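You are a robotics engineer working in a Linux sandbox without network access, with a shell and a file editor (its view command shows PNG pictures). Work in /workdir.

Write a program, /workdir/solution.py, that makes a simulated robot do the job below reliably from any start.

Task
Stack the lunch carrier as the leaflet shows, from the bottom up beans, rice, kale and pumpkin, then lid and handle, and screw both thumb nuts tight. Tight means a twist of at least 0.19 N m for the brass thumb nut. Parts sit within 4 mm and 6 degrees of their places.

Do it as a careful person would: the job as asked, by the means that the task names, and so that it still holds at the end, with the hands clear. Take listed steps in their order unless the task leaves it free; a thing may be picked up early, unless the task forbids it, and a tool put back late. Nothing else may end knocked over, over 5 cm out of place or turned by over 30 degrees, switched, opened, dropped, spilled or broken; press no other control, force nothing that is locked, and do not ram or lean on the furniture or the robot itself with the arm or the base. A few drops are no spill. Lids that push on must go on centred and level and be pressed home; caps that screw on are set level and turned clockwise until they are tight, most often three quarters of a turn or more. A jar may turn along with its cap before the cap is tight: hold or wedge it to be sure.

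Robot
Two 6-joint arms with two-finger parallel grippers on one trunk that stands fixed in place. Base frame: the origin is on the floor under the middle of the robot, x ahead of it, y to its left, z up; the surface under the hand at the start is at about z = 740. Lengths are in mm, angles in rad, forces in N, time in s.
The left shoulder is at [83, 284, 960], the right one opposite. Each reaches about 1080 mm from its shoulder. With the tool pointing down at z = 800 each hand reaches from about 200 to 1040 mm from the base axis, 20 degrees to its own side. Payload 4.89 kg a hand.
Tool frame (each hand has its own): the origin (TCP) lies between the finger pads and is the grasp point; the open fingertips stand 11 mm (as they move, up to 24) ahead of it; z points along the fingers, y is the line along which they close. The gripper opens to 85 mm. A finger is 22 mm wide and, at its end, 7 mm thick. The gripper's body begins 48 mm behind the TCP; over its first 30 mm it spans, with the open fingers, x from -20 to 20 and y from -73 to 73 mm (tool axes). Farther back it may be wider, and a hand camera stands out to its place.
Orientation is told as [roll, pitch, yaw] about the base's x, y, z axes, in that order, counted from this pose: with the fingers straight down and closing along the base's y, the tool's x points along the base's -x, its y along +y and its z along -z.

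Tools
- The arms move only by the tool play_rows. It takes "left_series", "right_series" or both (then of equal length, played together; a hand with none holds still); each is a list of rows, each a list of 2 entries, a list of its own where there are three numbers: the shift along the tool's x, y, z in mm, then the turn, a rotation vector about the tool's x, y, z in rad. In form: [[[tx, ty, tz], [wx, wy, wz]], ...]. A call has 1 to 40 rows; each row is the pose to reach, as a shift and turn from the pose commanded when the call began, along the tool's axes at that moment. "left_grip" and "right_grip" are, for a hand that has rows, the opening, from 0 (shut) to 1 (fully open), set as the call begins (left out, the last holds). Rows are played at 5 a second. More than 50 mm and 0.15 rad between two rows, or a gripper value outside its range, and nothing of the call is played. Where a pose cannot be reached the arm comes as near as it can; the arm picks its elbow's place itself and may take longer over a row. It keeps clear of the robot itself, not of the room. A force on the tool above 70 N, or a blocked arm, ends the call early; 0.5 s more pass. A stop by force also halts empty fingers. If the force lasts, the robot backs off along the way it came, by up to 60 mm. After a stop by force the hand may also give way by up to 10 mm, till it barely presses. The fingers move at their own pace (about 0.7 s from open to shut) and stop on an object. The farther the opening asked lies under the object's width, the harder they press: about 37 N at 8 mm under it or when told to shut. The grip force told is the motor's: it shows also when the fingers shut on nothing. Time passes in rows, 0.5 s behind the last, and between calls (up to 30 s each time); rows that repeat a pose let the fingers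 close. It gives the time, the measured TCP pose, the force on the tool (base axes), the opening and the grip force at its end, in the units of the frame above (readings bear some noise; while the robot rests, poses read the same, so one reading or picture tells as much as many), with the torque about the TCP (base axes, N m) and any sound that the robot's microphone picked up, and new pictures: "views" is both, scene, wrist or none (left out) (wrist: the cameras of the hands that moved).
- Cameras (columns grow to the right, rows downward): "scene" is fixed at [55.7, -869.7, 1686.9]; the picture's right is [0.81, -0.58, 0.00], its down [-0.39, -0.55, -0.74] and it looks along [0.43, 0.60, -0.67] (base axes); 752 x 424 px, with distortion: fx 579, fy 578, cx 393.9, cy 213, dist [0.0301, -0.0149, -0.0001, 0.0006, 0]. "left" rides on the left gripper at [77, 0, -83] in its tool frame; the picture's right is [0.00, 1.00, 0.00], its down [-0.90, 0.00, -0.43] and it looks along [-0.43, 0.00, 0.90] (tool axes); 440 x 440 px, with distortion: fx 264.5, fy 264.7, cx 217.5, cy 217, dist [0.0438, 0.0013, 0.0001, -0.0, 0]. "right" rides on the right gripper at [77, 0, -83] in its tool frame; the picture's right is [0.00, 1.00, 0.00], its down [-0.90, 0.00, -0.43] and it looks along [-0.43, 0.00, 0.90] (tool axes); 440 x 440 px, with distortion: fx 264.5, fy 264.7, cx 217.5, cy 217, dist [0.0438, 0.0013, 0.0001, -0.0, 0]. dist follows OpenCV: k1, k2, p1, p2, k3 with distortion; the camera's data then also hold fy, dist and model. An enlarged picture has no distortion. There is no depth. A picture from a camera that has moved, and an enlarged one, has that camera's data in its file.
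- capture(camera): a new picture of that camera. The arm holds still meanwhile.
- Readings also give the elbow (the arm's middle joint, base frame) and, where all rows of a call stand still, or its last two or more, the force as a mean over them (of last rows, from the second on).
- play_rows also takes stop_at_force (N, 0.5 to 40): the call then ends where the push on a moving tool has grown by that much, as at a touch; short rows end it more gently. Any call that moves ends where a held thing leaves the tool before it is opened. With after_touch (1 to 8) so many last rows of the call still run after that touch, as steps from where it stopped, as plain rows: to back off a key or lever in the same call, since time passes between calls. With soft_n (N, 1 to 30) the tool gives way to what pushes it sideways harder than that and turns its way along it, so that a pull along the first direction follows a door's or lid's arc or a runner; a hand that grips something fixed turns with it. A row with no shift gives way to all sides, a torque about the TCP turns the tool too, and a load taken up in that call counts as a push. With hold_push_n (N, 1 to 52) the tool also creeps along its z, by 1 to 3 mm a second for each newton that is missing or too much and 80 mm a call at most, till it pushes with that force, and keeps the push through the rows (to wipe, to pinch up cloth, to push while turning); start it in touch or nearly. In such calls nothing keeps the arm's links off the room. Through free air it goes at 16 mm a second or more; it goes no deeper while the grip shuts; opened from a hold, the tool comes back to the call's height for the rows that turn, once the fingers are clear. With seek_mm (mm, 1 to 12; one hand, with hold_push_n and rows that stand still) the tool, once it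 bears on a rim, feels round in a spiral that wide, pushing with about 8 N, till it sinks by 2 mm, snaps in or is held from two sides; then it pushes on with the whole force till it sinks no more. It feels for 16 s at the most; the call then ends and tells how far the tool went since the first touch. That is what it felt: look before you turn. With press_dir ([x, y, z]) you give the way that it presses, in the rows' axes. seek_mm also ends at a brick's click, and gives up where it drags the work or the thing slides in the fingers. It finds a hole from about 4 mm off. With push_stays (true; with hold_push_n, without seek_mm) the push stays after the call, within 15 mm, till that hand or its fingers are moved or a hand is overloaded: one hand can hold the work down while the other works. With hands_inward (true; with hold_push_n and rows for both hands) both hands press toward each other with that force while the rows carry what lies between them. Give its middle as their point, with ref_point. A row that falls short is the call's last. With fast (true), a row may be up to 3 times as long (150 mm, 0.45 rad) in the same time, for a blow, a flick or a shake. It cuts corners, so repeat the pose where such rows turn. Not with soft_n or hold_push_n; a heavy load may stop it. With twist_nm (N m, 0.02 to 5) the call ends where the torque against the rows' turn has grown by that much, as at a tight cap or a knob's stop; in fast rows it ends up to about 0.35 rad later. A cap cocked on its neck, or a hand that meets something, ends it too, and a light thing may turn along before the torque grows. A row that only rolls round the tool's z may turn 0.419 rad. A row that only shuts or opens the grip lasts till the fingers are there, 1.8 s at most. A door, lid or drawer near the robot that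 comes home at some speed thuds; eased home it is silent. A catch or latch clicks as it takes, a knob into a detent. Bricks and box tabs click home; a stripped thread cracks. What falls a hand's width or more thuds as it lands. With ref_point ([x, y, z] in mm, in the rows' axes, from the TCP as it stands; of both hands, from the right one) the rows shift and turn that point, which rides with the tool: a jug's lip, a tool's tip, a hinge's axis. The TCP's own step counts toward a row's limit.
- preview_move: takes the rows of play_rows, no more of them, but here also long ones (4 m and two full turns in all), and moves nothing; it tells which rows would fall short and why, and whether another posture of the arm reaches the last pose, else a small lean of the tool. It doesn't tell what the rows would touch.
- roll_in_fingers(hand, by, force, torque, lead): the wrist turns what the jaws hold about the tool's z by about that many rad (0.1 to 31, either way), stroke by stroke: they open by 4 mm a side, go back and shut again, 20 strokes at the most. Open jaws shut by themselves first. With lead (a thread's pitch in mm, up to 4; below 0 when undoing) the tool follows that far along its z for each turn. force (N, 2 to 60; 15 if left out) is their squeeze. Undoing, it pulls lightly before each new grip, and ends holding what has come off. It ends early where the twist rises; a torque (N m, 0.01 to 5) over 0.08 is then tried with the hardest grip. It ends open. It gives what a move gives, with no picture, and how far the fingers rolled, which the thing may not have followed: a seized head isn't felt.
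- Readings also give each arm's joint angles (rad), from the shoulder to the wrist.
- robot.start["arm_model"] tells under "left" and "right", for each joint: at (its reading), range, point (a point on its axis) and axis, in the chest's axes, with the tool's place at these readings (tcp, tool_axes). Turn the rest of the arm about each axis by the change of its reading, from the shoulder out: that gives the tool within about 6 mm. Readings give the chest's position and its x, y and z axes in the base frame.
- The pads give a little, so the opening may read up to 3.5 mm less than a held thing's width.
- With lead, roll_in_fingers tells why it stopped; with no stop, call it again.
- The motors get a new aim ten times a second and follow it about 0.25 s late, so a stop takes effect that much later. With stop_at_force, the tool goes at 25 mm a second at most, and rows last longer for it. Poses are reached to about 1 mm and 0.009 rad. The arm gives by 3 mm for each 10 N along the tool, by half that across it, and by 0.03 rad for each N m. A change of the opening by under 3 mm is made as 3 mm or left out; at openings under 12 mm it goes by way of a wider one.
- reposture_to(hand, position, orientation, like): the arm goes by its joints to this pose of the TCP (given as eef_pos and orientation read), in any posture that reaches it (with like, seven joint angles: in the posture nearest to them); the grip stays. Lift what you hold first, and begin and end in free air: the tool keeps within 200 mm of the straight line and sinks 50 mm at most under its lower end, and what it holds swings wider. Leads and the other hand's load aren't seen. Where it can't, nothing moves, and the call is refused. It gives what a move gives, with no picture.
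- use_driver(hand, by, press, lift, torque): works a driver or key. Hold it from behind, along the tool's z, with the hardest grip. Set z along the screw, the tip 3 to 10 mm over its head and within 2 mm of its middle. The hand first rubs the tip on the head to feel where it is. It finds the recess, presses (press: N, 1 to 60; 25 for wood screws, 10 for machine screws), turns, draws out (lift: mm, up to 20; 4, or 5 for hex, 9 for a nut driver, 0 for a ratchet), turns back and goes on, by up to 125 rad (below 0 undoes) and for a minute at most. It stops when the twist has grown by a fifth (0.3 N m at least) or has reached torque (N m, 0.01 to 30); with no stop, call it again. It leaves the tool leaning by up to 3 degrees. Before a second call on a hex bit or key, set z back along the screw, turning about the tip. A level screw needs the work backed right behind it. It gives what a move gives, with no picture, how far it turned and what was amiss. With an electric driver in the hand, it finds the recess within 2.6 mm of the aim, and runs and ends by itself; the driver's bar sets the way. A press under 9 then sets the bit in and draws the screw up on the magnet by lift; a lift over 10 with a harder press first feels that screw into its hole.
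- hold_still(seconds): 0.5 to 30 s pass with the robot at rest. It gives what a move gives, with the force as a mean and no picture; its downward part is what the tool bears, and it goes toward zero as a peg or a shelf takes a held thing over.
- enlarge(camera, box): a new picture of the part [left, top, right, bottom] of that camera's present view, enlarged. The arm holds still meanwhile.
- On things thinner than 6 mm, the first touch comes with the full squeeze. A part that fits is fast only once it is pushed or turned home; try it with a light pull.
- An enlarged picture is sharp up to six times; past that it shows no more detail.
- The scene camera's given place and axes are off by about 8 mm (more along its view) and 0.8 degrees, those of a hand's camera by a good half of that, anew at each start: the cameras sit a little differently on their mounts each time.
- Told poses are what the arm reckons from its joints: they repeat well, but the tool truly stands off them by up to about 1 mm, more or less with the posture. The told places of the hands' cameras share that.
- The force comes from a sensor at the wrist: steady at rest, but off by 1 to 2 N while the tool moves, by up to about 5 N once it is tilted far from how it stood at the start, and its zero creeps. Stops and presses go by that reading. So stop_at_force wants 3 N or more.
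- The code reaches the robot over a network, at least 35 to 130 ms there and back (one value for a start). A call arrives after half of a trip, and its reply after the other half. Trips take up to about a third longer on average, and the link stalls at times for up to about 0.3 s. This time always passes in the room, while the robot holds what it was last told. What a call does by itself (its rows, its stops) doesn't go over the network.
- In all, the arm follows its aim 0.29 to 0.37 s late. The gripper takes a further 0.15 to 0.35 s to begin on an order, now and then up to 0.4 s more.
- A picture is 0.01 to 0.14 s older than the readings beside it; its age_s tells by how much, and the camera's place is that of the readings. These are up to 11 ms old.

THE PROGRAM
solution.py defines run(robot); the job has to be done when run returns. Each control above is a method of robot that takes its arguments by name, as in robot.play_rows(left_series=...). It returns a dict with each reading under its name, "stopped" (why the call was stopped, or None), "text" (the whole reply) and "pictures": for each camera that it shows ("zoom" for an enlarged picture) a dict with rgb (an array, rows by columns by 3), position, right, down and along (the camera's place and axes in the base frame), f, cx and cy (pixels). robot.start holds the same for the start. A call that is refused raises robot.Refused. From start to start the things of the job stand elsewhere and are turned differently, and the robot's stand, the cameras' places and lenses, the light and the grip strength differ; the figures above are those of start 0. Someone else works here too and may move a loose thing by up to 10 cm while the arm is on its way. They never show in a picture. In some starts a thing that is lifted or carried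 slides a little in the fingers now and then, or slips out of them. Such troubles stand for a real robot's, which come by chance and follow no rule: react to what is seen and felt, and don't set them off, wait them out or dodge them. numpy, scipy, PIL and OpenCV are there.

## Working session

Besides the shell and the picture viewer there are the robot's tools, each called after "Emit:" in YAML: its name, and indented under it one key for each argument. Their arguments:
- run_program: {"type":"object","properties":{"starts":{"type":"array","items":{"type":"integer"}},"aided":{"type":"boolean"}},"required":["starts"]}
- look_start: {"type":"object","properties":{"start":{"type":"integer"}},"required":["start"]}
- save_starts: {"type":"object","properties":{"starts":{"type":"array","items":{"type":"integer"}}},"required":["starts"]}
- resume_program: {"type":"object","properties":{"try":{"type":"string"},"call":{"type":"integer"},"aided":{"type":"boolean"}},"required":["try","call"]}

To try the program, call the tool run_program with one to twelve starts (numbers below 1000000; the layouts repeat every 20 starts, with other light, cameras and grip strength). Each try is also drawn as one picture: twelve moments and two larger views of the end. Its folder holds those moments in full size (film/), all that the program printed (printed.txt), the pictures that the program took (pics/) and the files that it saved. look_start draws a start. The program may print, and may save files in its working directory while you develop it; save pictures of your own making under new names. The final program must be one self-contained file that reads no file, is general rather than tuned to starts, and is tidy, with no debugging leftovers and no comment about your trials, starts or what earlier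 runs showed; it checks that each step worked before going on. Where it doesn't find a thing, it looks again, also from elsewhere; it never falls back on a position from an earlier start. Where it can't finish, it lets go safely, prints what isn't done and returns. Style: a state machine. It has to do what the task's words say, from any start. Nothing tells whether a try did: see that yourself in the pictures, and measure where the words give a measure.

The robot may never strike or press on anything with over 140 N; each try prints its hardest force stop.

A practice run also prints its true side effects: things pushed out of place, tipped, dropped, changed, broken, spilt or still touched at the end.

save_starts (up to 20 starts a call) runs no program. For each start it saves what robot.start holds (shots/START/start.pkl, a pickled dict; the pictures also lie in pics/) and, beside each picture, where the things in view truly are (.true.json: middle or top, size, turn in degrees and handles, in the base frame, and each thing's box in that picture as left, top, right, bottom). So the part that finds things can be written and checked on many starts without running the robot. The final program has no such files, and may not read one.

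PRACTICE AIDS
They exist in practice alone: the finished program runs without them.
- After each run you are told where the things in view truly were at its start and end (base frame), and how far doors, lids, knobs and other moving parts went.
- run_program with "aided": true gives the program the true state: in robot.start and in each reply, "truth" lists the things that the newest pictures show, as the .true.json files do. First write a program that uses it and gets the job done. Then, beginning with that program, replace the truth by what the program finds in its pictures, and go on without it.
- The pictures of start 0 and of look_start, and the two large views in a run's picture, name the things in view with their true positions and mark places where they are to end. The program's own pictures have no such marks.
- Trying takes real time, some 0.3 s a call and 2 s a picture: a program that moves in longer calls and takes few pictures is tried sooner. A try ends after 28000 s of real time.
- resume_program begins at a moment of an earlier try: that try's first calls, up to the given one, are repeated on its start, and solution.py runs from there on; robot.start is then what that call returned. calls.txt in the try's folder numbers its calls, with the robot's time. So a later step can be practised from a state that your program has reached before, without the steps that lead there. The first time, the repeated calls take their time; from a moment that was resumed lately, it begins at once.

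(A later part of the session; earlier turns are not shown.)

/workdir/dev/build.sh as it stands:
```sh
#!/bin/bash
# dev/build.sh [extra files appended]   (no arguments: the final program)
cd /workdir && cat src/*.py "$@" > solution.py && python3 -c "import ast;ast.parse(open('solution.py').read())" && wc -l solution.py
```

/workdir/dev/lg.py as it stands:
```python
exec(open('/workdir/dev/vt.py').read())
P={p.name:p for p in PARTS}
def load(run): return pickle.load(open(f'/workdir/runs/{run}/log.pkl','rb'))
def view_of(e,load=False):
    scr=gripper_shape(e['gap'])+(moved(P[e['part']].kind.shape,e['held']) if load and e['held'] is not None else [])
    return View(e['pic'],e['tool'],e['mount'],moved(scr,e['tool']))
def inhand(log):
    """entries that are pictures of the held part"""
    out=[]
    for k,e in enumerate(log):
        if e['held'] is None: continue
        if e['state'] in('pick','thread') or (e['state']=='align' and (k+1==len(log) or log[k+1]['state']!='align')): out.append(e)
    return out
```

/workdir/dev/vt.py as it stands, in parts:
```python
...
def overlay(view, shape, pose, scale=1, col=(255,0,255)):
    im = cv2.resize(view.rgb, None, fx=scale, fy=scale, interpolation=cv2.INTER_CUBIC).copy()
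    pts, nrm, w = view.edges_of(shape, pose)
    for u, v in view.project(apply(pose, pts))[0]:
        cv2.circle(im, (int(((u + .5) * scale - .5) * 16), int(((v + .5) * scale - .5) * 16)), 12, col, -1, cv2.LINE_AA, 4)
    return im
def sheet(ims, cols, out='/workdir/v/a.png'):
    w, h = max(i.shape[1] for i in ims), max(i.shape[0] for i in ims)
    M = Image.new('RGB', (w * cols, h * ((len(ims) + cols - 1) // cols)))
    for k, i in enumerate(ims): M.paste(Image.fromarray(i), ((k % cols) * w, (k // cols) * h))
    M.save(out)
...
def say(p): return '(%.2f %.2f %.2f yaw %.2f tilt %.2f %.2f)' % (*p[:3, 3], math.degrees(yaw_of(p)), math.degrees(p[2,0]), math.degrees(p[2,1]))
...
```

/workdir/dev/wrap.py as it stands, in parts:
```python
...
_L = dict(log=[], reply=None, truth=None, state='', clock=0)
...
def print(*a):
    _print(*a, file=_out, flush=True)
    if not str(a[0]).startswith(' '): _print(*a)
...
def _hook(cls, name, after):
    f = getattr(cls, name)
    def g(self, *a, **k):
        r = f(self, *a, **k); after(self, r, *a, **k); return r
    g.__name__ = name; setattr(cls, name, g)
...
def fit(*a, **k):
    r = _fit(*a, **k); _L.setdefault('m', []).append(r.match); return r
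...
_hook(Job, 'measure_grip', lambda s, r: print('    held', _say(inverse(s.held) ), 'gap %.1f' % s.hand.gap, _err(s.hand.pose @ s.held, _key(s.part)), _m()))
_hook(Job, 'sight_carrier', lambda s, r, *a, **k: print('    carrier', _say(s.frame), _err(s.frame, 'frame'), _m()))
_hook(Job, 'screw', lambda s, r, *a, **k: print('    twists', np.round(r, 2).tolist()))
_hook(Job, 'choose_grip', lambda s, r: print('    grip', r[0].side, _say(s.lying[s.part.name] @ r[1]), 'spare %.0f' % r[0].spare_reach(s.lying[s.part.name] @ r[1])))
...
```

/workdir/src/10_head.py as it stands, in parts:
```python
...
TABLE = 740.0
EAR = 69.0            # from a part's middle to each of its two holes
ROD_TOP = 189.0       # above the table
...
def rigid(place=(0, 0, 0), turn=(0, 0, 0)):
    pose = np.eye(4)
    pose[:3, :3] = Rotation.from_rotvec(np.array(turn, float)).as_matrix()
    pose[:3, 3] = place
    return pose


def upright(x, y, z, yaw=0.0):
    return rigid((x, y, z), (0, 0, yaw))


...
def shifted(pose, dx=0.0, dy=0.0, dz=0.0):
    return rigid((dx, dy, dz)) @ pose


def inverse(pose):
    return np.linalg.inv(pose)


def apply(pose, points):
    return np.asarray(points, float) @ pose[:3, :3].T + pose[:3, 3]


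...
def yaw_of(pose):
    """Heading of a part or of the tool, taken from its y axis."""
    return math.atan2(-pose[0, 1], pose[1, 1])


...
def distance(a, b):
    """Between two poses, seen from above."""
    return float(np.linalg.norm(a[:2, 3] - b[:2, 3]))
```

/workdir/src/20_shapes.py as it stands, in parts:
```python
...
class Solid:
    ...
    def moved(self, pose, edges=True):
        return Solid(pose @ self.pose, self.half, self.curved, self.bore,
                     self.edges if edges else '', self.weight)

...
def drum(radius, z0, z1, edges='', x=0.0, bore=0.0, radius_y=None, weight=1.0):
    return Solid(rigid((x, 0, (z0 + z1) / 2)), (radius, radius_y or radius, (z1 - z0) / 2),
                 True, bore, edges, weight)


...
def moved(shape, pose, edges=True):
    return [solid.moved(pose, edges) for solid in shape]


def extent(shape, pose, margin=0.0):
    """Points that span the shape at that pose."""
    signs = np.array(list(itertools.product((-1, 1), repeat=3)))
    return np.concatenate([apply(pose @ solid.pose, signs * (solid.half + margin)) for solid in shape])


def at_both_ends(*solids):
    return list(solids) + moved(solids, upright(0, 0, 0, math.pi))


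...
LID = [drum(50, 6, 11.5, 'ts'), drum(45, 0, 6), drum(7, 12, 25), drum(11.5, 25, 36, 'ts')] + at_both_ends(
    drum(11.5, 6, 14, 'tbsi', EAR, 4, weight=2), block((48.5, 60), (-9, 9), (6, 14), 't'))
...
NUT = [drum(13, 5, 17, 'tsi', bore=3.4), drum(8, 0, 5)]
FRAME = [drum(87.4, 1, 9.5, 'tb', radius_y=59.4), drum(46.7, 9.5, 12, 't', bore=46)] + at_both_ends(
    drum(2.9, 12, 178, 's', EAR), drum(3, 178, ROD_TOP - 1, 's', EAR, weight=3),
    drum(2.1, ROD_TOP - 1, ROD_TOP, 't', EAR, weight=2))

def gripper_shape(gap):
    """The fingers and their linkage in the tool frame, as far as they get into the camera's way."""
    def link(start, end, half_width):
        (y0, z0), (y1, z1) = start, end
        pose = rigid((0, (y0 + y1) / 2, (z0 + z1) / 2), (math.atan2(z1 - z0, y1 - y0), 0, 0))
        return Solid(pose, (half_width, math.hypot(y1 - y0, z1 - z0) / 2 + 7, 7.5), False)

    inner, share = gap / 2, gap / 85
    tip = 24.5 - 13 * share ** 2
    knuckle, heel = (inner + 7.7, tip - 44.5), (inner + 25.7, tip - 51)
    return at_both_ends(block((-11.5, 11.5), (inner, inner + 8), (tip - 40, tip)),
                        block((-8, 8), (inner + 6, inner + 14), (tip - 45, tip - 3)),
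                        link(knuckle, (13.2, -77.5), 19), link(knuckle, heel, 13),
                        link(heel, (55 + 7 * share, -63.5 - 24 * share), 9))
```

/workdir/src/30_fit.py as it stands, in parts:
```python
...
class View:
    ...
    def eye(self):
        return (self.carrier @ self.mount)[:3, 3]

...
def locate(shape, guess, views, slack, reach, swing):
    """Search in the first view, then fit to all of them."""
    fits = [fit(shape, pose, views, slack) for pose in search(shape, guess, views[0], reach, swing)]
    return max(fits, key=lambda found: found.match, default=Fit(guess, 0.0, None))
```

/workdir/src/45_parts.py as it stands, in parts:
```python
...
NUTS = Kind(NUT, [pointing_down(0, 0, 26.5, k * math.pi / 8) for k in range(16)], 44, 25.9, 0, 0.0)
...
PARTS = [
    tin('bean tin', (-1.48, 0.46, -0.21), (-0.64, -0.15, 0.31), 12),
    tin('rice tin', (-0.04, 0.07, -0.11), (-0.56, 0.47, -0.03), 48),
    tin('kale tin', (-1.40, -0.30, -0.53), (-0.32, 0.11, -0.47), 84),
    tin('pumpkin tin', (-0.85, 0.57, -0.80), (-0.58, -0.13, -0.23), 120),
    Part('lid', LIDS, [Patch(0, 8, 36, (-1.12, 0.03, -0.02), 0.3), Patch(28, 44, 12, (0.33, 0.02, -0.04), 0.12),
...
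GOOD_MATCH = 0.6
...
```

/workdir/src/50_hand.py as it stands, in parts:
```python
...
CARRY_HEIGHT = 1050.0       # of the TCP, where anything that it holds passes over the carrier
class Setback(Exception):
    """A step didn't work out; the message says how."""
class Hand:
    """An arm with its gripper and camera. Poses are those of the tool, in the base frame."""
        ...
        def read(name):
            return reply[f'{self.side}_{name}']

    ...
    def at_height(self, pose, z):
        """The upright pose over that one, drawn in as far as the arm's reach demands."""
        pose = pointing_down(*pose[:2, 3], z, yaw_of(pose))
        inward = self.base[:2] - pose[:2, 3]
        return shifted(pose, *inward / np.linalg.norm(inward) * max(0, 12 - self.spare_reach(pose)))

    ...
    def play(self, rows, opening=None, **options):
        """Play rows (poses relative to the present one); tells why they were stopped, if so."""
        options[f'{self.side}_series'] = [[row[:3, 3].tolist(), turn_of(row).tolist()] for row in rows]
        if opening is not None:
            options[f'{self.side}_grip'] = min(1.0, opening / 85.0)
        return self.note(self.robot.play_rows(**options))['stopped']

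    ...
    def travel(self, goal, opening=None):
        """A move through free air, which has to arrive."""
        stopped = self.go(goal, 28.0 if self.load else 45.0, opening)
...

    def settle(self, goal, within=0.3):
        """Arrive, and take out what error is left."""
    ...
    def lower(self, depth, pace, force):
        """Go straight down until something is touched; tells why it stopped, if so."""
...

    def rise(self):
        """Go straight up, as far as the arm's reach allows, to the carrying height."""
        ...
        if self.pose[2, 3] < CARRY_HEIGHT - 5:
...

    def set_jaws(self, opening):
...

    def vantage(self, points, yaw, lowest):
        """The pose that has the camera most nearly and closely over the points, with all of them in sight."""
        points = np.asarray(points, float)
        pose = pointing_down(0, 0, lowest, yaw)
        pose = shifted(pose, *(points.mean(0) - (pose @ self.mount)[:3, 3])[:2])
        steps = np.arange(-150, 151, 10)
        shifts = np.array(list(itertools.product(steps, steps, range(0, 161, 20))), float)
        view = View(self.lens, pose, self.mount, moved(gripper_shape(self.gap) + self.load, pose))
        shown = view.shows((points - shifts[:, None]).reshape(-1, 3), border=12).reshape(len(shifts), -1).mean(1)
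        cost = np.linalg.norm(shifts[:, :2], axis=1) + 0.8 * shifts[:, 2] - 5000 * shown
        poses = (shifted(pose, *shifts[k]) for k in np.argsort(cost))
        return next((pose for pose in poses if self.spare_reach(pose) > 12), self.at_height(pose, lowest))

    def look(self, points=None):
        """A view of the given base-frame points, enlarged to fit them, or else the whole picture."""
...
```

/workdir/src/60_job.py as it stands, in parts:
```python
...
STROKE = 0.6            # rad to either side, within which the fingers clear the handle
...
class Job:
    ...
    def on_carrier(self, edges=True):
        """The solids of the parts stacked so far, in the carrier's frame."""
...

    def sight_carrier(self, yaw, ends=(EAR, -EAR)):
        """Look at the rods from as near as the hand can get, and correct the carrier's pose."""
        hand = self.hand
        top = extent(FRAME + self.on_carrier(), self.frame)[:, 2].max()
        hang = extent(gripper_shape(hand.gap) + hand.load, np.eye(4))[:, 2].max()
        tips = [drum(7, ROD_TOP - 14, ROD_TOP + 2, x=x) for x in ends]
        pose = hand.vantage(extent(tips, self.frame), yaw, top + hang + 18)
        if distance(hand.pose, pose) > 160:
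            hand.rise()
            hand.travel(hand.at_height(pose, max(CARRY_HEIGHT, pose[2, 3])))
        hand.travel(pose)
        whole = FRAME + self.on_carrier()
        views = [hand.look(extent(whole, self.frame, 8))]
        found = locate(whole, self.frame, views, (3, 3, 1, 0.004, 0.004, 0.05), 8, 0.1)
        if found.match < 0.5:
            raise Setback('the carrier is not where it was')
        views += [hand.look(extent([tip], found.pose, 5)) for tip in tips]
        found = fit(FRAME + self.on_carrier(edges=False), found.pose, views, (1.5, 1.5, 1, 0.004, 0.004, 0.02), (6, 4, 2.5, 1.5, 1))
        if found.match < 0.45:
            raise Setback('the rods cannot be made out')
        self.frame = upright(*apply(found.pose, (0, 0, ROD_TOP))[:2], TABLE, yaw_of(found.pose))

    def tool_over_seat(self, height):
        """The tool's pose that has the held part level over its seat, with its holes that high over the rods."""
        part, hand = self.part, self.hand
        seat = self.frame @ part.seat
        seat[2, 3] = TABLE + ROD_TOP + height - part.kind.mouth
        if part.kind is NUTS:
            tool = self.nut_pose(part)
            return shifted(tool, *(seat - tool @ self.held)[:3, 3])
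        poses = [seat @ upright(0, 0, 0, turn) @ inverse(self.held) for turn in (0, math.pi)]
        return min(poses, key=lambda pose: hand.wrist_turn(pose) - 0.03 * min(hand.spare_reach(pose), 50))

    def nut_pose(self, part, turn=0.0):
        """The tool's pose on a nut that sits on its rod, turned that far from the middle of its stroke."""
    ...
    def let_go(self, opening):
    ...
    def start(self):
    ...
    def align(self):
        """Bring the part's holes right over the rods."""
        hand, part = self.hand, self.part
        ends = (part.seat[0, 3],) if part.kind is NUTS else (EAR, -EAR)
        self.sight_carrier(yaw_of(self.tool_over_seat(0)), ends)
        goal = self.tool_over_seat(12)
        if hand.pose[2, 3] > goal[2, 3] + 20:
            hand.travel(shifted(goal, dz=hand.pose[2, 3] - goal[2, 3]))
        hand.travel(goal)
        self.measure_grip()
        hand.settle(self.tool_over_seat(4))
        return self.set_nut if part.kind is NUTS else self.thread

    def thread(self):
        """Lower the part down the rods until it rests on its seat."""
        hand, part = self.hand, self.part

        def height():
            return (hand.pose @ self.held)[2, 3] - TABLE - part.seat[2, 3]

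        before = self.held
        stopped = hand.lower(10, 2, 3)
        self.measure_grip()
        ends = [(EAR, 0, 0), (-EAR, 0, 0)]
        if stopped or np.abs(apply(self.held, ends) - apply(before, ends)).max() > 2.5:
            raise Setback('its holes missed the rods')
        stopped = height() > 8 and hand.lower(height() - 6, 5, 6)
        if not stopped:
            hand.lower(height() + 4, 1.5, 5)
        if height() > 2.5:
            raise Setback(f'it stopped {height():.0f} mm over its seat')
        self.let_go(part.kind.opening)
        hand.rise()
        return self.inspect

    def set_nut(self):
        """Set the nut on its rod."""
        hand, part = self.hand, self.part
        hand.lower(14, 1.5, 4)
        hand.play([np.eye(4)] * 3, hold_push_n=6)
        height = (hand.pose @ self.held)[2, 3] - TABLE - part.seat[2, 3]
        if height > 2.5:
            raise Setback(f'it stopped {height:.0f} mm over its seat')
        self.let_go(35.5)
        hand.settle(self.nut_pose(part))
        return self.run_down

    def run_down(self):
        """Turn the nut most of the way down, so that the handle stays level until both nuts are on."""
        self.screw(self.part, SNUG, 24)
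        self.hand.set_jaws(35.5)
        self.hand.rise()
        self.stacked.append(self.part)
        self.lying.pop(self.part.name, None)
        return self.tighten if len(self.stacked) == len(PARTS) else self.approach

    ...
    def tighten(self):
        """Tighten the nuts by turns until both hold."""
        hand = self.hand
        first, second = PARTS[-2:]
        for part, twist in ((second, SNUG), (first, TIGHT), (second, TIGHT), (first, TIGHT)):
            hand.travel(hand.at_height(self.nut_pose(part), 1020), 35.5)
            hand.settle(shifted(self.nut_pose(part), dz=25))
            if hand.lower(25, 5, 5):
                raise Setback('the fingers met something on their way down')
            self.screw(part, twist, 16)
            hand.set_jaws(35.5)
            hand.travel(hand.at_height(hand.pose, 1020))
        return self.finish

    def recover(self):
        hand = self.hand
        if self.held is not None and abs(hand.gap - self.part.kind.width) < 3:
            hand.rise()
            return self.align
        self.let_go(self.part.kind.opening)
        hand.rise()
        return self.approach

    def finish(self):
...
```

```bash
cd /workdir && sed -n '50,62p' runs/018_start23/calls.txt | cut -c1-260; ls runs/018_start23 runs/018_start23/film; ls runs/018_start23/pics | tail -30 | tr '\n' ' '; python3 - <<'E'
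exec(open('/workdir/dev/lg.py').read())
log=load('018_start23')
for e in log[16:]:
    t=[t for t in e['truth'] if 'bean' in t['name']]
    print(e['n'],e['state'],e['side'],say(e['tool']),t and (t[0]['centre'],t[0]['tilt'],t[0]['foot_top_z']))
ims=[np.asarray(e['pic']['rgb']) for e in log if e['n'] in (54,74,78)]
sheet(ims,3)
E
```

```text
50 91.6 s play_rows
51 91.7 s enlarge
52 94.5 s play_rows
53 99.2 s play_rows
54 100.3 s play_rows
55 100.4 s enlarge
56 100.8 s enlarge
57 100.9 s enlarge
58 103.0 s play_rows
59 105.1 s play_rows
60 106.2 s play_rows
61 109.1 s play_rows
62 109.2 s enlarge
runs/018_start23:
calls.txt
dev.txt
film
film.png
log.pkl
pics
printed.txt
solution.py

runs/018_start23/film:
00_0s.png
01_12s.png
02_25s.png
03_36s.png
04_51s.png
05_74s.png
06_88s.png
07_100s.png
08_114s.png
09_133s.png
10_151s.png
11_159s.png
063_zoom.json 063_zoom.png 069_zoom.json 069_zoom.png 070_zoom.json 070_zoom.png 071_zoom.json 071_zoom.png 077_zoom.json 077_zoom.png 079_zoom.json 079_zoom.png 082_zoom.json 082_zoom.png 085_zoom.json 085_zoom.png 088_zoom.json 088_zoom.png 091_zoom.json 091_zoom.png 093_zoom.json 093_zoom.png 098_zoom.json 098_zoom.png 100_zoom.json 100_zoom.png 110_zoom.json 110_zoom.png 112_zoom.json 112_zoom.png 40 approach right (778.30 -415.40 1051.20 yaw -4.89 tilt -0.13 0.10) ([781.0, -365.0, 761.0], 0, [740.0, 782.0])
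43 pick right (777.70 -413.10 842.70 yaw -4.90 tilt 0.06 -0.33) ([781.0, -365.0, 761.0], 0, [740.0, 782.0])
51 pick right (778.30 -412.30 848.20 yaw -4.20 tilt 0.26 0.03) ([781.0, -365.0, 820.0], 1, [799.0, 842.0])
55 align right (611.80 -5.60 995.70 yaw -5.79 tilt -0.09 -0.18) ([617.0, 41.0, 967.0], 1, [946.0, 989.0])
56 align right (611.80 -5.60 995.70 yaw -5.79 tilt -0.09 -0.17) ([616.0, 41.0, 968.0], 1, [946.0, 989.0])
57 align right (611.80 -5.60 995.70 yaw -5.80 tilt -0.09 -0.18) ([617.0, 41.0, 968.0], 1, [946.0, 989.0])
62 approach right (778.10 -413.30 1049.30 yaw -4.77 tilt -0.04 0.14) ([612.0, -138.0, 769.0], 12, [731.0, 807.0])
64 survey right (714.50 -270.20 1180.90 yaw 0.12 tilt 0.01 0.11) ([612.0, -138.0, 769.0], 12, [731.0, 807.0])
66 survey right (504.60 -270.00 1179.40 yaw 0.09 tilt 0.11 -0.22) ([612.0, -138.0, 769.0], 12, [731.0, 807.0])
69 survey left (715.80 270.10 1180.70 yaw 0.16 tilt -0.13 0.01) ([612.0, -138.0, 769.0], 12, [731.0, 807.0])
71 survey left (504.50 270.40 1179.80 yaw 0.23 tilt -0.26 -0.02) ([612.0, -138.0, 769.0], 12, [731.0, 807.0])
73 approach left (566.20 -148.10 1049.10 yaw 100.52 tilt -0.05 0.44) ([612.0, -138.0, 769.0], 12, [731.0, 807.0])
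75 pick left (568.90 -151.00 843.30 yaw 104.09 tilt -0.10 -0.12) ([612.0, -138.0, 769.0], 12, [731.0, 807.0])
79 approach left (567.60 -151.30 1050.10 yaw 104.08 tilt -0.11 -0.10) ([612.0, -138.0, 769.0], 12, [731.0, 807.0])
81 pick left (569.10 -152.60 843.10 yaw 104.61 tilt 0.39 0.08) ([612.0, -138.0, 769.0], 12, [731.0, 807.0])
90 approach left (567.80 -152.50 1049.60 yaw 104.08 tilt -0.29 0.03) ([612.0, -138.0, 769.0], 12, [731.0, 807.0])
92 pick left (569.00 -152.40 843.50 yaw 104.07 tilt -0.27 0.04) ([612.0, -138.0, 769.0], 12, [731.0, 807.0])Traceback (most recent call last):
  File "<stdin>", line 7, in <module>
  File "<string>", line 13, in sheet
ValueError: max() iterable argument is empty
```

View /workdir/v/a.png

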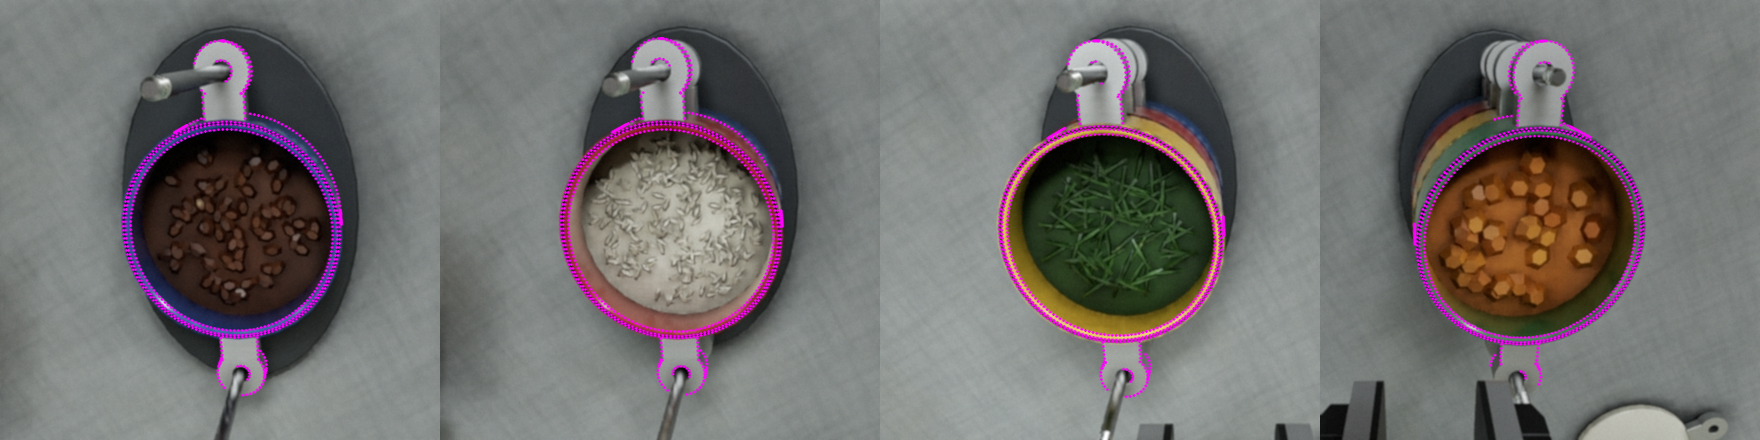

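```bash
cd /workdir
for r in 011 012 013 015; do echo == $r; head -8 runs/${r}_start5/printed.txt | cut -c1-220 | grep -v "^clock\|eef_pos:\|_orient\|joint" ; done; grep -h "left" runs/015_start5/printed.txt | grep -v "^left_\|dict_keys" | head -8 | cut -c1-200
python3 - <<'E'
exec(open('/workdir/dev/lg.py').read())
log=load('018_start30')
es=[e for e in log if e['part']=='first nut' and e['state']=='align']
print([e['n'] for e in es])
ims=[]
for e in es[2:4]:
    v=view_of(e,True); ims.append(overlay(v,FRAME+[s for p in PARTS[:6] for s in moved(p.kind.shape,p.seat,False)],e['frame']))
e=es[4]; ims.append(overlay(view_of(e),NUT,e['tool']@e['held']))
e=[e for e in inhand(log) if e['part']=='lid'][1]; ims.append(overlay(view_of(e),LID,e['tool']@e['held']))
sheet(ims,4)
E
```

```text
== 011
taken dict_keys(['stopped', 'text', 'taken', 'truth', 'pictures'])
223.2 stopped in row 5 (left hand): the force on the tool changed by as much [678.1, -54.1, 958.1] [-0.001, 0.002, 0.124] F [-0.1, -0.1, -0.3] M [0.05, -0.02, 0.0] gap 25.9 39.0 []
224.7  [678.1, -54.2, 958.1] [-0.001, 0.0, 0.124] F [-0.6, 0.4, 5.8] M [0.09, 0.05, 0.0] gap 25.9 39.1 []
229.3  [680.0, -55.1, 948.7] [0.005, -0.005, 0.115] F [-0.3, -0.2, 0.0] M [0.04, -0.05, 0.0] gap 35.5 0.2 []
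   true brass thumb nut [680.0, -54.0, 932.0] -18.0 0 [924.0, 941.0]
   true brass thumb nut [863.0, 277.0, 748.0] -142.0 0 [740.0, 757.0]
237.0  [680.8, -54.6, 948.6] [0.003, 0.002, -0.885] F [-0.2, -0.6, -0.7] M [0.09, -0.03, 0.0] gap 38.5 0.0 ['fingers rolled: 0.995', 'strokes: 1']
   true brass thumb nut [681.0, -55.0, 932.0] -75.0 0 [923.0, 940.0]
== 012
taken dict_keys(['stopped', 'text', 'taken', 'truth', 'pictures'])
221.6 stopped in row 5 (left hand): the force on the tool changed by as much [678.0, -53.7, 958.2] [-0.001, 0.0, 0.124] F [-0.1, 0.1, -0.1] M [0.0, -0.05, -0.01] gap 25.5 38.6 []
223.1  [678.0, -53.7, 958.2] [0.0, 0.0, 0.124] F [-0.8, 0.4, 5.7] M [0.09, 0.0, -0.02] gap 25.5 38.6 []
227.8  [680.6, -54.5, 949.8] [0.0, 0.0, 0.113] F [-0.2, -0.1, -0.3] M [0.02, -0.04, 0.0] gap 35.1 0.1 []
   true brass thumb nut [680.0, -54.0, 932.0] -12.0 0 [924.0, 941.0]
   true brass thumb nut [863.0, 277.0, 748.0] -142.0 0 [740.0, 757.0]
0 233.7 [680.3, -54.0, 950.7] -0.78 [0.5, 2.6, -0.1] 0.02 0.02 [681.0, -55.0, 932.0] -116.0 [923.0, 940.0] None
1 240.8 [681.1, -54.4, 949.8] -0.773 [-0.3, 0.5, -0.8] 0.0 0.02 [681.0, -55.0, 932.0] 141.0 [923.0, 940.0] None
== 013
taken dict_keys(['stopped', 'text', 'taken', 'truth', 'pictures'])
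== 015
[237, 238, 241, 242, 245, 254, 255, 258, 259, 262]
```

View /workdir/v/a.png

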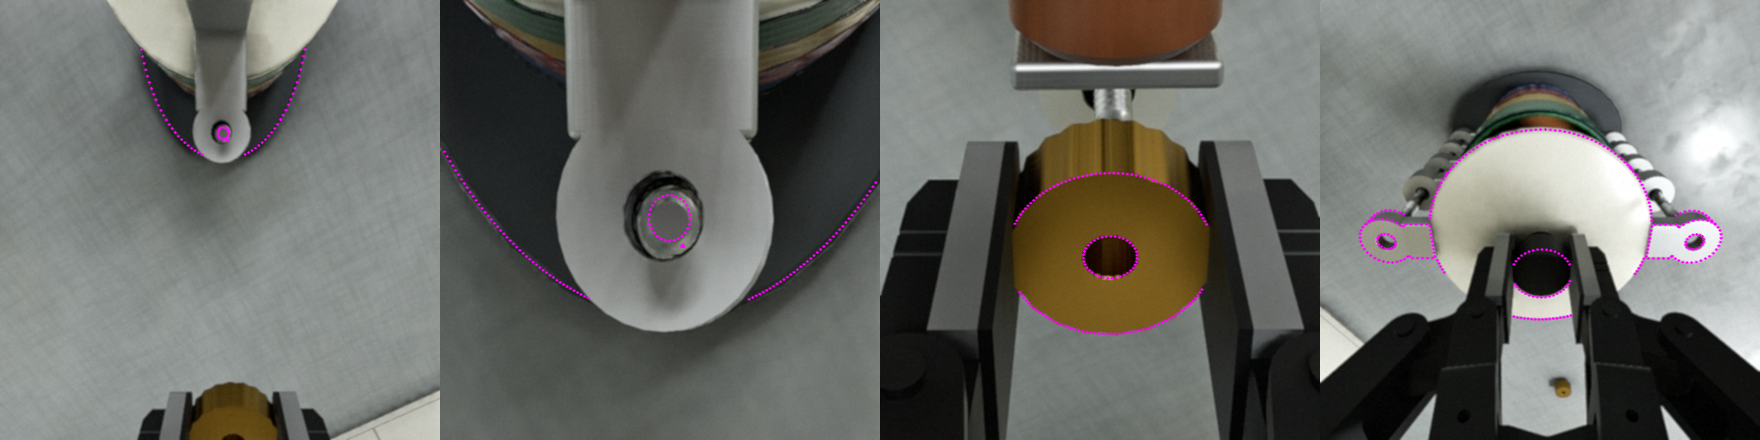

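```bash
cd /workdir && cat > dev/t1.py <<'E'


def run(robot):
    robot.start['pictures'] = robot.capture(camera='left')['pictures']
    robot.start.setdefault('chest position', [0, 0, 960]); robot.start.setdefault('arm_model', dict(left=dict(point=[[60, 420, 0]])))
    h = Hand(robot, 'left')
    def say(tag, s=None):
        t = [t for t in robot.capture(camera='left')['truth'] if 'nut' in t['name'] and t['centre'][2] > 800]
        print(tag, np.round(h.pose[:3, 3], 1), round(yaw_of(h.pose), 2), h.force, h.twist, h.gap, (s or '')[:60], [(x['centre'], x['foot_top_z'], x['tilt']) for x in t])
    say('start')
    I = np.eye(4)
    say('push', h.play([I] * 3, hold_push_n=6))
    say('turn', h.play([rigid(turn=(0, 0, .1 * k)) for k in range(1, 7)], hold_push_n=6))
    say('back', h.play([rigid(turn=(0, 0, -.1 * k)) for k in range(1, 13)], hold_push_n=6))
    say('turn', h.play([rigid(turn=(0, 0, .1 * k)) for k in range(1, 7)], hold_push_n=6))
    say('open', h.set_jaws(35.5))
E
dev/build.sh dev/t1.py
```

```text
1013 solution.py
```

Emit:
resume_program:
  try: "018_start30"
  call: 250
  aided: true

```text
start 30: the program ran to its end; ended at 386 s after 12 calls; force stops 0; side effects: none; picture: runs/019_start30/film.png
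truly, at the start (base frame, mm): lunch carrier frame middle [472.0, 41.0, 834.0], turned -29.0 degrees; blue bean tin middle [694.0, -153.0, 761.0], turned 163.0 degrees; red rice tin middle [581.0, 253.0, 761.0], turned -89.0 degrees; yellow kale tin middle [438.0, -178.0, 761.0], turned -177.0 degrees; green pumpkin tin middle [752.0, 267.0, 761.0], turned -83.0 degrees; lunch carrier lid middle [750.0, 49.0, 758.0], turned -91.0 degrees; lunch carrier handle middle [560.0, -276.0, 774.0], turned -12.0 degrees; brass thumb nut middle [494.0, 290.0, 748.0], turned -102.0 degrees; brass thumb nut middle [628.0, 425.0, 748.0], turned -18.0 degrees; lunch carrier leaflet middle [948.0, 15.0, 873.0], turned -88.0 degrees
truly, at the end (base frame, mm): lunch carrier frame middle [472.0, 41.0, 834.0], turned -29.0 degrees; blue bean tin middle [472.0, 41.0, 773.0], turned 151.0 degrees; red rice tin middle [473.0, 42.0, 809.0], turned -29.0 degrees; yellow kale tin middle [472.0, 42.0, 845.0], turned 151.0 degrees; green pumpkin tin middle [472.0, 41.0, 881.0], turned -29.0 degrees; lunch carrier lid middle [473.0, 41.0, 914.0], turned -29.0 degrees; lunch carrier handle middle [473.0, 40.0, 944.0], turned -29.0 degrees; brass thumb nut middle [494.0, 290.0, 748.0], turned -102.0 degrees; brass thumb nut middle [532.0, 7.0, 932.0], turned -25.0 degrees; lunch carrier leaflet middle [948.0, 15.0, 873.0], turned -88.0 degrees
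start [533.3   6.9 953.8] -0.51 [0.2 0.9 1.5] 0.01 25.9  [([532.0, 7.0, 936.0], [927.0, 944.0], 0)]
push [533.6   6.7 953.8] -0.51 [-1.8  3.3  6.8] 0.0 25.9  [([533.0, 7.0, 936.0], [927.0, 944.0], 0)]
turn [533.2   6.4 950.3] -1.11 [-0.4  0.   4.3] 0.02 25.9  [([533.0, 7.0, 932.0], [924.0, 941.0], 0)]
back [533.6   6.8 950.3] 0.09 [1.2 3.6 5. ] 0.0 25.9  [([532.0, 7.0, 932.0], [924.0, 941.0], 0)]
turn [533.5   6.4 950.1] -0.51 [-0.8  0.1  4.7] 0.02 25.9  [([532.0, 7.0, 932.0], [924.0, 941.0], 0)]
open [533.4   6.6 948.8] -0.51 [-0.2  0.4  1.2] 0.01 35.5  [([532.0, 7.0, 932.0], [924.0, 941.0], 0)]
```

```bash
cd /workdir && python3 - <<'E'
p='src/20_shapes.py'; s=open(p).read()
a=s.index('FRAME = ['); b=s.index('def gripper_shape')
s=s[:a]+'''ROD_TIP = [drum(3, 178, ROD_TOP - 1, 'ts', weight=3), drum(2.1, ROD_TOP - 1, ROD_TOP, 't', weight=2)]
FRAME = [drum(87.4, 1, 9.5, 'tb', radius_y=59.4), drum(46.7, 9.5, 12, 't', bore=46)] + at_both_ends(
    drum(2.9, 12, 178, 's', EAR), *moved(ROD_TIP, upright(EAR, 0, 0)))


'''+s[b:]
open(p,'w').write(s)

p='src/50_hand.py'; s=open(p).read()
s=s.replace("def vantage(self, points, yaw, lowest):","def vantage(self, points, yaw, lowest):")
open(p,'w').write(s)

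p='src/60_job.py'; s=open(p).read()
a=s.index('    def sight_carrier'); b=s.index('    def tool_over_seat')
s=s[:a]+'''    def look_at_carrier(self, points, yaw):
        """Go to where the camera sees these points of the carrier best, and view all of it from there."""
        hand, whole = self.hand, FRAME + self.on_carrier()
        top = extent(whole, self.frame)[:, 2].max()
        hang = extent(gripper_shape(hand.gap) + hand.load, np.eye(4))[:, 2].max()
        pose = hand.vantage(apply(self.frame, points), yaw, top + hang + 18)
        if distance(hand.pose, pose) > 160:
            hand.rise()
            hand.travel(hand.at_height(pose, max(CARRY_HEIGHT, pose[2, 3])))
        elif hand.pose[2, 3] < top + hang + 15:
            hand.travel(shifted(hand.pose, dz=top + hang + 18 - hand.pose[2, 3]))
        hand.travel(pose)
        view = hand.look(extent(whole, self.frame, 8))
        found = locate(whole, self.frame, [view], (3, 3, 1, 0.004, 0.004, 0.05), 8, 0.1)
        if found.match < GOOD_MATCH:
            raise Setback('the carrier is not where it was')
        return view, found.pose

    def sight_rods(self, yaw):
        """Correct the carrier's pose by a close look at both rods' tips."""
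        tips = [extent(ROD_TIP, upright(x, 0, 0), 4) for x in (EAR, -EAR)]
        view, pose = self.look_at_carrier(np.concatenate(tips), yaw)
        views = [view] + [self.hand.look(apply(pose, 1.5 * tip - 0.5 * tip.mean(0))) for tip in tips]
        found = fit(FRAME + self.on_carrier(edges=False), pose, views, (1.5, 1.5, 1, 0.004, 0.004, 0.02), (6, 4, 2.5, 1.5, 1))
        if found.match < 0.45:
            raise Setback('the rods cannot be made out')
        self.frame = upright(*apply(found.pose, (0, 0, ROD_TOP))[:2], TABLE, yaw_of(found.pose))

    def sight_axis(self, part, yaw):
        """Correct where a nut's rod stands by a look from straight above, at its tip or at the nut on it."""
        axis = upright(part.seat[0, 3], 0, 0)
        shape = moved(NUT, upright(0, 0, 180)) if part in self.stacked else ROD_TIP
        _, pose = self.look_at_carrier(extent(shape, axis, 6), yaw)
        view = self.hand.look(extent(shape, pose @ axis, 6))
        found = locate(shape, pose @ axis, [view], (1.5, 1.5, 2, 0.001, 0.001, 0.001), 2.5, 0)
        if found.match < 0.4:
            raise Setback('its rod cannot be made out')
        self.frame = upright(*apply(found.pose, (0, 0, ROD_TOP))[:2], TABLE, yaw_of(pose)) @ inverse(axis)

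'''+s[b:]
s=s.replace("tool = self.nut_pose(part)\n","tool = self.nut_pose(part, STROKE)\n")
s=s.replace('''        ends = (part.seat[0, 3],) if part.kind is NUTS else (EAR, -EAR)
        self.sight_carrier(yaw_of(self.tool_over_seat(0)), ends)
''','''        yaw = yaw_of(self.tool_over_seat(0))
        if part.kind is NUTS:
            self.sight_axis(part, yaw)
        else:
            self.sight_rods(yaw)
''')
a=s.index('    def set_nut'); b=s.index('    def run_down')
s=s[:a]+'''    def set_nut(self):
        """Set the nut on its rod, and turn it under a light push until it drops onto the thread."""
        hand, part = self.hand, self.part
        hand.lower(14, 1.5, 4)
        for way in (1, -1, 1):
            hand.play([rigid(turn=(0, 0, way * 2 * STROKE * k / 9)) for k in range(1, 10)], hold_push_n=6)
            if (hand.pose @ self.held)[2, 3] < TABLE + part.seat[2, 3] + 1.8:
                self.let_go(35.5)
                return self.run_down
        raise Setback('it does not go onto its rod')

'''+s[b:]
s=s.replace('''            hand.travel(hand.at_height(self.nut_pose(part), 1020), 35.5)
            hand.settle(shifted(self.nut_pose(part), dz=25))
            if hand.lower(25, 5, 5):''','''            self.sight_axis(part, yaw_of(self.nut_pose(part)))
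            hand.travel(hand.at_height(self.nut_pose(part), hand.pose[2, 3]), 35.5)
            hand.settle(shifted(self.nut_pose(part), dz=25))
            if hand.lower(25, 5, 5):''')
s=s.replace('''            hand.set_jaws(35.5)
            hand.travel(hand.at_height(hand.pose, 1020))
''','''            hand.set_jaws(35.5)
''')
s=s.replace('''        if not stopped:
            hand.lower(height() + 4, 1.5, 5)
        if height() > 2.5:
''','''        if not stopped:
            hand.lower(height() + 4, 1.5, 5)
        if height() > 3:
''')
s=s.replace('''        self.let_go(self.part.kind.opening)
        hand.rise()
        return self.approach
''','''        near = self.held is not None and distance(hand.pose, self.frame) < 80
        self.let_go(self.part.kind.opening)
        hand.rise()
        return self.inspect if near else self.approach
''')
open(p,'w').write(s)
p='dev/wrap.py'; s=open(p).read()
s=s.replace("_hook(Job, 'sight_carrier', lambda","for _n in ('sight_rods', 'sight_axis'): _hook(Job, _n, lambda")
s=s.replace("print('    twists', np.round(r, 2).tolist())","print('    twists', ' '.join('%.2f' % x for x in r), 'grip', _L['reply'].get(s.hand.side + '_grip_force'), 'F', s.hand.force, _L['reply']['stopped'])")
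open(p,'w').write(s)
E
dev/build.sh dev/wrap.py
```

```text
1091 solution.py
```

Emit:
run_program:
  starts: [23,31,32,34,36,24]
  aided: true

```text
start 23: the program ran to its end; ended at 495 s after 321 calls; force stops 1, the hardest at 73 N; side effects: carrier nut0 is still touched; carrier nut1 is still touched; picture: runs/020_start23/film.png
truly, at the start (base frame, mm): lunch carrier frame middle [573.0, -57.0, 834.0], turned 174.0 degrees; blue bean tin middle [781.0, -365.0, 761.0], turned 175.0 degrees; red rice tin middle [588.0, 205.0, 761.0], turned -61.0 degrees; yellow kale tin middle [535.0, -267.0, 761.0], turned -82.0 degrees; green pumpkin tin middle [760.0, 208.0, 761.0], turned -106.0 degrees; lunch carrier lid middle [773.0, -163.0, 758.0], turned 105.0 degrees; lunch carrier handle middle [575.0, -395.0, 774.0], turned -175.0 degrees; brass thumb nut middle [902.0, 181.0, 748.0], turned 122.0 degrees; brass thumb nut middle [643.0, 357.0, 748.0], turned -89.0 degrees
truly, at the end (base frame, mm): lunch carrier frame middle [575.0, -56.0, 834.0], turned 173.0 degrees; blue bean tin middle [575.0, -56.0, 773.0], turned 173.0 degrees; red rice tin middle [574.0, -56.0, 809.0], turned -7.0 degrees; yellow kale tin middle [575.0, -56.0, 845.0], turned 173.0 degrees; green pumpkin tin middle [576.0, -57.0, 881.0], turned -7.0 degrees; lunch carrier lid middle [575.0, -57.0, 914.0], turned 173.0 degrees; lunch carrier handle middle [576.0, -57.0, 944.0], turned 173.0 degrees; brass thumb nut middle [644.0, -65.0, 931.0], turned -176.0 degrees; brass thumb nut middle [646.0, -66.0, 950.0], turned -116.0 degrees; lunch carrier leaflet middle [1017.0, -78.0, 873.0], turned -90.0 degrees
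first nut: row 7 steps farther than a row can; nothing moved
first nut: it does not go onto its rod
first nut: it does not go onto its rod
first nut: it does not go onto its rod
end clock 494.5 calls 320 pictures 93

start 31: the program ran to its end; ended at 480 s after 319 calls; force stops 0; side effects: carrier nut0 is still touched; carrier nut1 is still touched; picture: runs/020_start31/film.png
truly, at the start (base frame, mm): lunch carrier frame middle [543.0, 86.0, 834.0], turned -95.0 degrees; blue bean tin middle [695.0, -82.0, 761.0], turned -86.0 degrees; red rice tin middle [467.0, 269.0, 761.0], turned -175.0 degrees; yellow kale tin middle [459.0, -166.0, 761.0], turned -169.0 degrees; green pumpkin tin middle [661.0, 324.0, 761.0], turned -75.0 degrees; lunch carrier lid middle [731.0, 117.0, 758.0], turned -78.0 degrees; lunch carrier handle middle [811.0, -206.0, 774.0], turned 10.0 degrees; brass thumb nut middle [753.0, 497.0, 748.0], turned 112.0 degrees; brass thumb nut middle [615.0, 458.0, 748.0], turned 107.0 degrees
truly, at the end (base frame, mm): lunch carrier frame middle [544.0, 87.0, 834.0], turned -96.0 degrees; blue bean tin middle [544.0, 86.0, 773.0], turned -96.0 degrees; red rice tin middle [544.0, 87.0, 809.0], turned 83.0 degrees; yellow kale tin middle [544.0, 86.0, 845.0], turned 84.0 degrees; green pumpkin tin middle [544.0, 87.0, 881.0], turned -96.0 degrees; lunch carrier lid middle [544.0, 87.0, 914.0], turned -96.0 degrees; lunch carrier handle middle [543.0, 88.0, 944.0], turned -96.0 degrees; brass thumb nut middle [552.0, 156.0, 932.0], turned -134.0 degrees; brass thumb nut middle [554.0, 155.0, 949.0], turned 5.0 degrees; lunch carrier leaflet middle [935.0, 209.0, 873.0], turned -83.0 degrees
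bean tin: the fingers met something on their way down
first nut: row 7 steps farther than a row can; nothing moved
first nut: the left hand did not arrive (stopped in row 6 (left hand): the held thing left the tool; the commanded pose is now the measured one)
first nut: it does not go onto its rod
end clock 480.4 calls 318 pictures 94

start 32: the program ran to its end; ended at 477 s after 311 calls; force stops 0; side effects: carrier nut0 is still touched; carrier nut1 is still touched; picture: runs/020_start32/film.png
truly, at the start (base frame, mm): lunch carrier frame middle [550.0, 54.0, 834.0], turned 96.0 degrees; blue bean tin middle [710.0, -161.0, 761.0], turned -89.0 degrees; red rice tin middle [393.0, 263.0, 761.0], turned 44.0 degrees; yellow kale tin middle [463.0, -157.0, 761.0], turned 44.0 degrees; green pumpkin tin middle [665.0, 276.0, 761.0], turned -84.0 degrees; lunch carrier lid middle [745.0, 73.0, 758.0], turned -18.0 degrees; lunch carrier handle middle [489.0, -362.0, 774.0], turned 114.0 degrees; brass thumb nut middle [729.0, 444.0, 748.0], turned -168.0 degrees; brass thumb nut middle [766.0, 300.0, 748.0], turned -7.0 degrees
truly, at the end (base frame, mm): lunch carrier frame middle [551.0, 54.0, 834.0], turned 97.0 degrees; blue bean tin middle [551.0, 53.0, 773.0], turned -83.0 degrees; red rice tin middle [551.0, 53.0, 809.0], turned -83.0 degrees; yellow kale tin middle [551.0, 53.0, 845.0], turned -83.0 degrees; green pumpkin tin middle [551.0, 54.0, 881.0], turned -83.0 degrees; lunch carrier lid middle [552.0, 54.0, 914.0], turned -83.0 degrees; lunch carrier handle middle [552.0, 54.0, 944.0], turned 97.0 degrees; brass thumb nut middle [560.0, -15.0, 949.0], turned 103.0 degrees; brass thumb nut middle [559.0, -15.0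, 932.0], turned 125.0 degrees; lunch carrier leaflet middle [958.0, -3.0, 873.0], turned -88.0 degrees
bean tin: the left hand did not arrive (stopped in row 5 (left hand): the held thing left the tool; the commanded pose is now the measured one)
bean tin: the fingers shut at 0.0 mm
first nut: row 7 steps farther than a row can; nothing moved
first nut: it does not go onto its rod
end clock 476.6 calls 310 pictures 93

start 34: the program ran to its end; ended at 637 s after 384 calls; force stops 0; side effects: none; picture: runs/020_start34/film.png
truly, at the start (base frame, mm): lunch carrier frame middle [640.0, -79.0, 834.0], turned 170.0 degrees; blue bean tin middle [806.0, -296.0, 761.0], turned -87.0 degrees; red rice tin middle [717.0, 177.0, 761.0], turned -179.0 degrees; yellow kale tin middle [527.0, -343.0, 761.0], turned -62.0 degrees; green pumpkin tin middle [958.0, 216.0, 761.0], turned 2.0 degrees; lunch carrier lid middle [827.0, -29.0, 758.0], turned -83.0 degrees; lunch carrier handle middle [720.0, -541.0, 774.0], turned 101.0 degrees; brass thumb nut middle [770.0, 364.0, 748.0], turned 34.0 degrees; brass thumb nut middle [734.0, 312.0, 748.0], turned -103.0 degrees
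truly, at the end (base frame, mm): lunch carrier frame middle [646.0, -81.0, 834.0], turned 167.0 degrees; blue bean tin middle [645.0, -81.0, 773.0], turned 166.0 degrees; red rice tin middle [646.0, -81.0, 809.0], turned 167.0 degrees; yellow kale tin middle [647.0, -81.0, 845.0], turned -13.0 degrees; green pumpkin tin middle [646.0, -81.0, 881.0], turned -13.0 degrees; lunch carrier lid middle [647.0, -80.0, 914.0], turned -13.0 degrees; lunch carrier handle middle [647.0, -80.0, 944.0], turned 167.0 degrees; brass thumb nut middle [579.0, -65.0, 932.0], turned -35.0 degrees; brass thumb nut middle [713.0, -97.0, 928.0], turned 29.0 degrees
bean tin: the right hand did not arrive (stopped in row 5 (right hand): the held thing left the tool; the commanded pose is now the measured one)
lid: the right hand did not arrive (stopped in row 9 (right hand): the held thing left the tool; the commanded pose is now the measured one)
handle: the right hand did not arrive (stopped in row 11 (right hand): the held thing left the tool; the commanded pose is now the measured one)
second nut: row 7 steps farther than a row can; nothing moved
end clock 636.6 calls 383 pictures 96

start 36: the program ran to its end; ended at 293 s after 189 calls; force stops 0; side effects: none; picture: runs/020_start36/film.png
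truly, at the start (base frame, mm): lunch carrier frame middle [680.0, -103.0, 834.0], turned -22.0 degrees; blue bean tin middle [891.0, -292.0, 761.0], turned 10.0 degrees; red rice tin middle [651.0, 114.0, 761.0], turned -57.0 degrees; yellow kale tin middle [565.0, -303.0, 761.0], turned -151.0 degrees; green pumpkin tin middle [853.0, 61.0, 761.0], turned -177.0 degrees; lunch carrier lid middle [917.0, -121.0, 758.0], turned -88.0 degrees; lunch carrier handle middle [814.0, -510.0, 774.0], turned -37.0 degrees; brass thumb nut middle [909.0, 156.0, 748.0], turned -8.0 degrees; brass thumb nut middle [828.0, 162.0, 748.0], turned 34.0 degrees
truly, at the end (base frame, mm): lunch carrier frame middle [680.0, -103.0, 834.0], turned -22.0 degrees; blue bean tin middle [680.0, -102.0, 773.0], turned -22.0 degrees; red rice tin middle [681.0, -102.0, 809.0], turned -22.0 degrees; yellow kale tin middle [681.0, -103.0, 845.0], turned 158.0 degrees; green pumpkin tin middle [681.0, -102.0, 881.0], turned 158.0 degrees; lunch carrier lid middle [917.0, -120.0, 758.0], turned -89.0 degrees; lunch carrier handle middle [814.0, -510.0, 774.0], turned -37.0 degrees; brass thumb nut middle [909.0, 156.0, 748.0], turned -8.0 degrees; brass thumb nut middle [828.0, 162.0, 748.0], turned 34.0 degrees; lunch carrier leaflet middle [1102.0, -119.0, 873.0], turned -92.0 degrees
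bean tin: the right hand did not arrive (stopped in row 10 (right hand): the held thing left the tool; the commanded pose is now the measured one)
bean tin: its place in the fingers cannot be made out
bean tin: it is no longer in the fingers
lid: the right hand did not arrive (stopped in row 5 (right hand): the held thing left the tool; the commanded pose is now the measured one)
end clock 293.4 calls 189 pictures 61

start 24: the program ran to its end; ended at 434 s after 286 calls; force stops 0; side effects: carrier nut0 is still touched; picture: runs/020_start24/film.png
truly, at the start (base frame, mm): lunch carrier frame middle [547.0, -143.0, 834.0], turned 50.0 degrees; blue bean tin middle [655.0, -432.0, 761.0], turned -81.0 degrees; red rice tin middle [725.0, 56.0, 761.0], turned -177.0 degrees; yellow kale tin middle [430.0, -379.0, 761.0], turned -60.0 degrees; green pumpkin tin middle [702.0, 319.0, 761.0], turned -23.0 degrees; lunch carrier lid middle [736.0, -107.0, 758.0], turned -75.0 degrees; lunch carrier handle middle [770.0, -310.0, 774.0], turned -101.0 degrees; brass thumb nut middle [463.0, 115.0, 748.0], turned 135.0 degrees; brass thumb nut middle [652.0, 191.0, 748.0], turned -24.0 degrees
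truly, at the end (base frame, mm): lunch carrier frame middle [547.0, -143.0, 834.0], turned 51.0 degrees; blue bean tin middle [546.0, -144.0, 773.0], turned -130.0 degrees; red rice tin middle [546.0, -143.0, 809.0], turned -130.0 degrees; yellow kale tin middle [547.0, -143.0, 845.0], turned 51.0 degrees; green pumpkin tin middle [546.0, -143.0, 881.0], turned 51.0 degrees; lunch carrier lid middle [547.0, -143.0, 914.0], turned -129.0 degrees; lunch carrier handle middle [547.0, -143.0, 944.0], turned -130.0 degrees; brass thumb nut middle [603.0, -16.0, 1006.0], turned -113.0 degrees; brass thumb nut middle [591.0, -90.0, 932.0], turned -71.0 degrees
first nut: row 7 steps farther than a row can; nothing moved
first nut: its rod cannot be made out
first nut: it does not go onto its rod
first nut: its rod cannot be made out
end clock 433.1 calls 285 pictures 91
```

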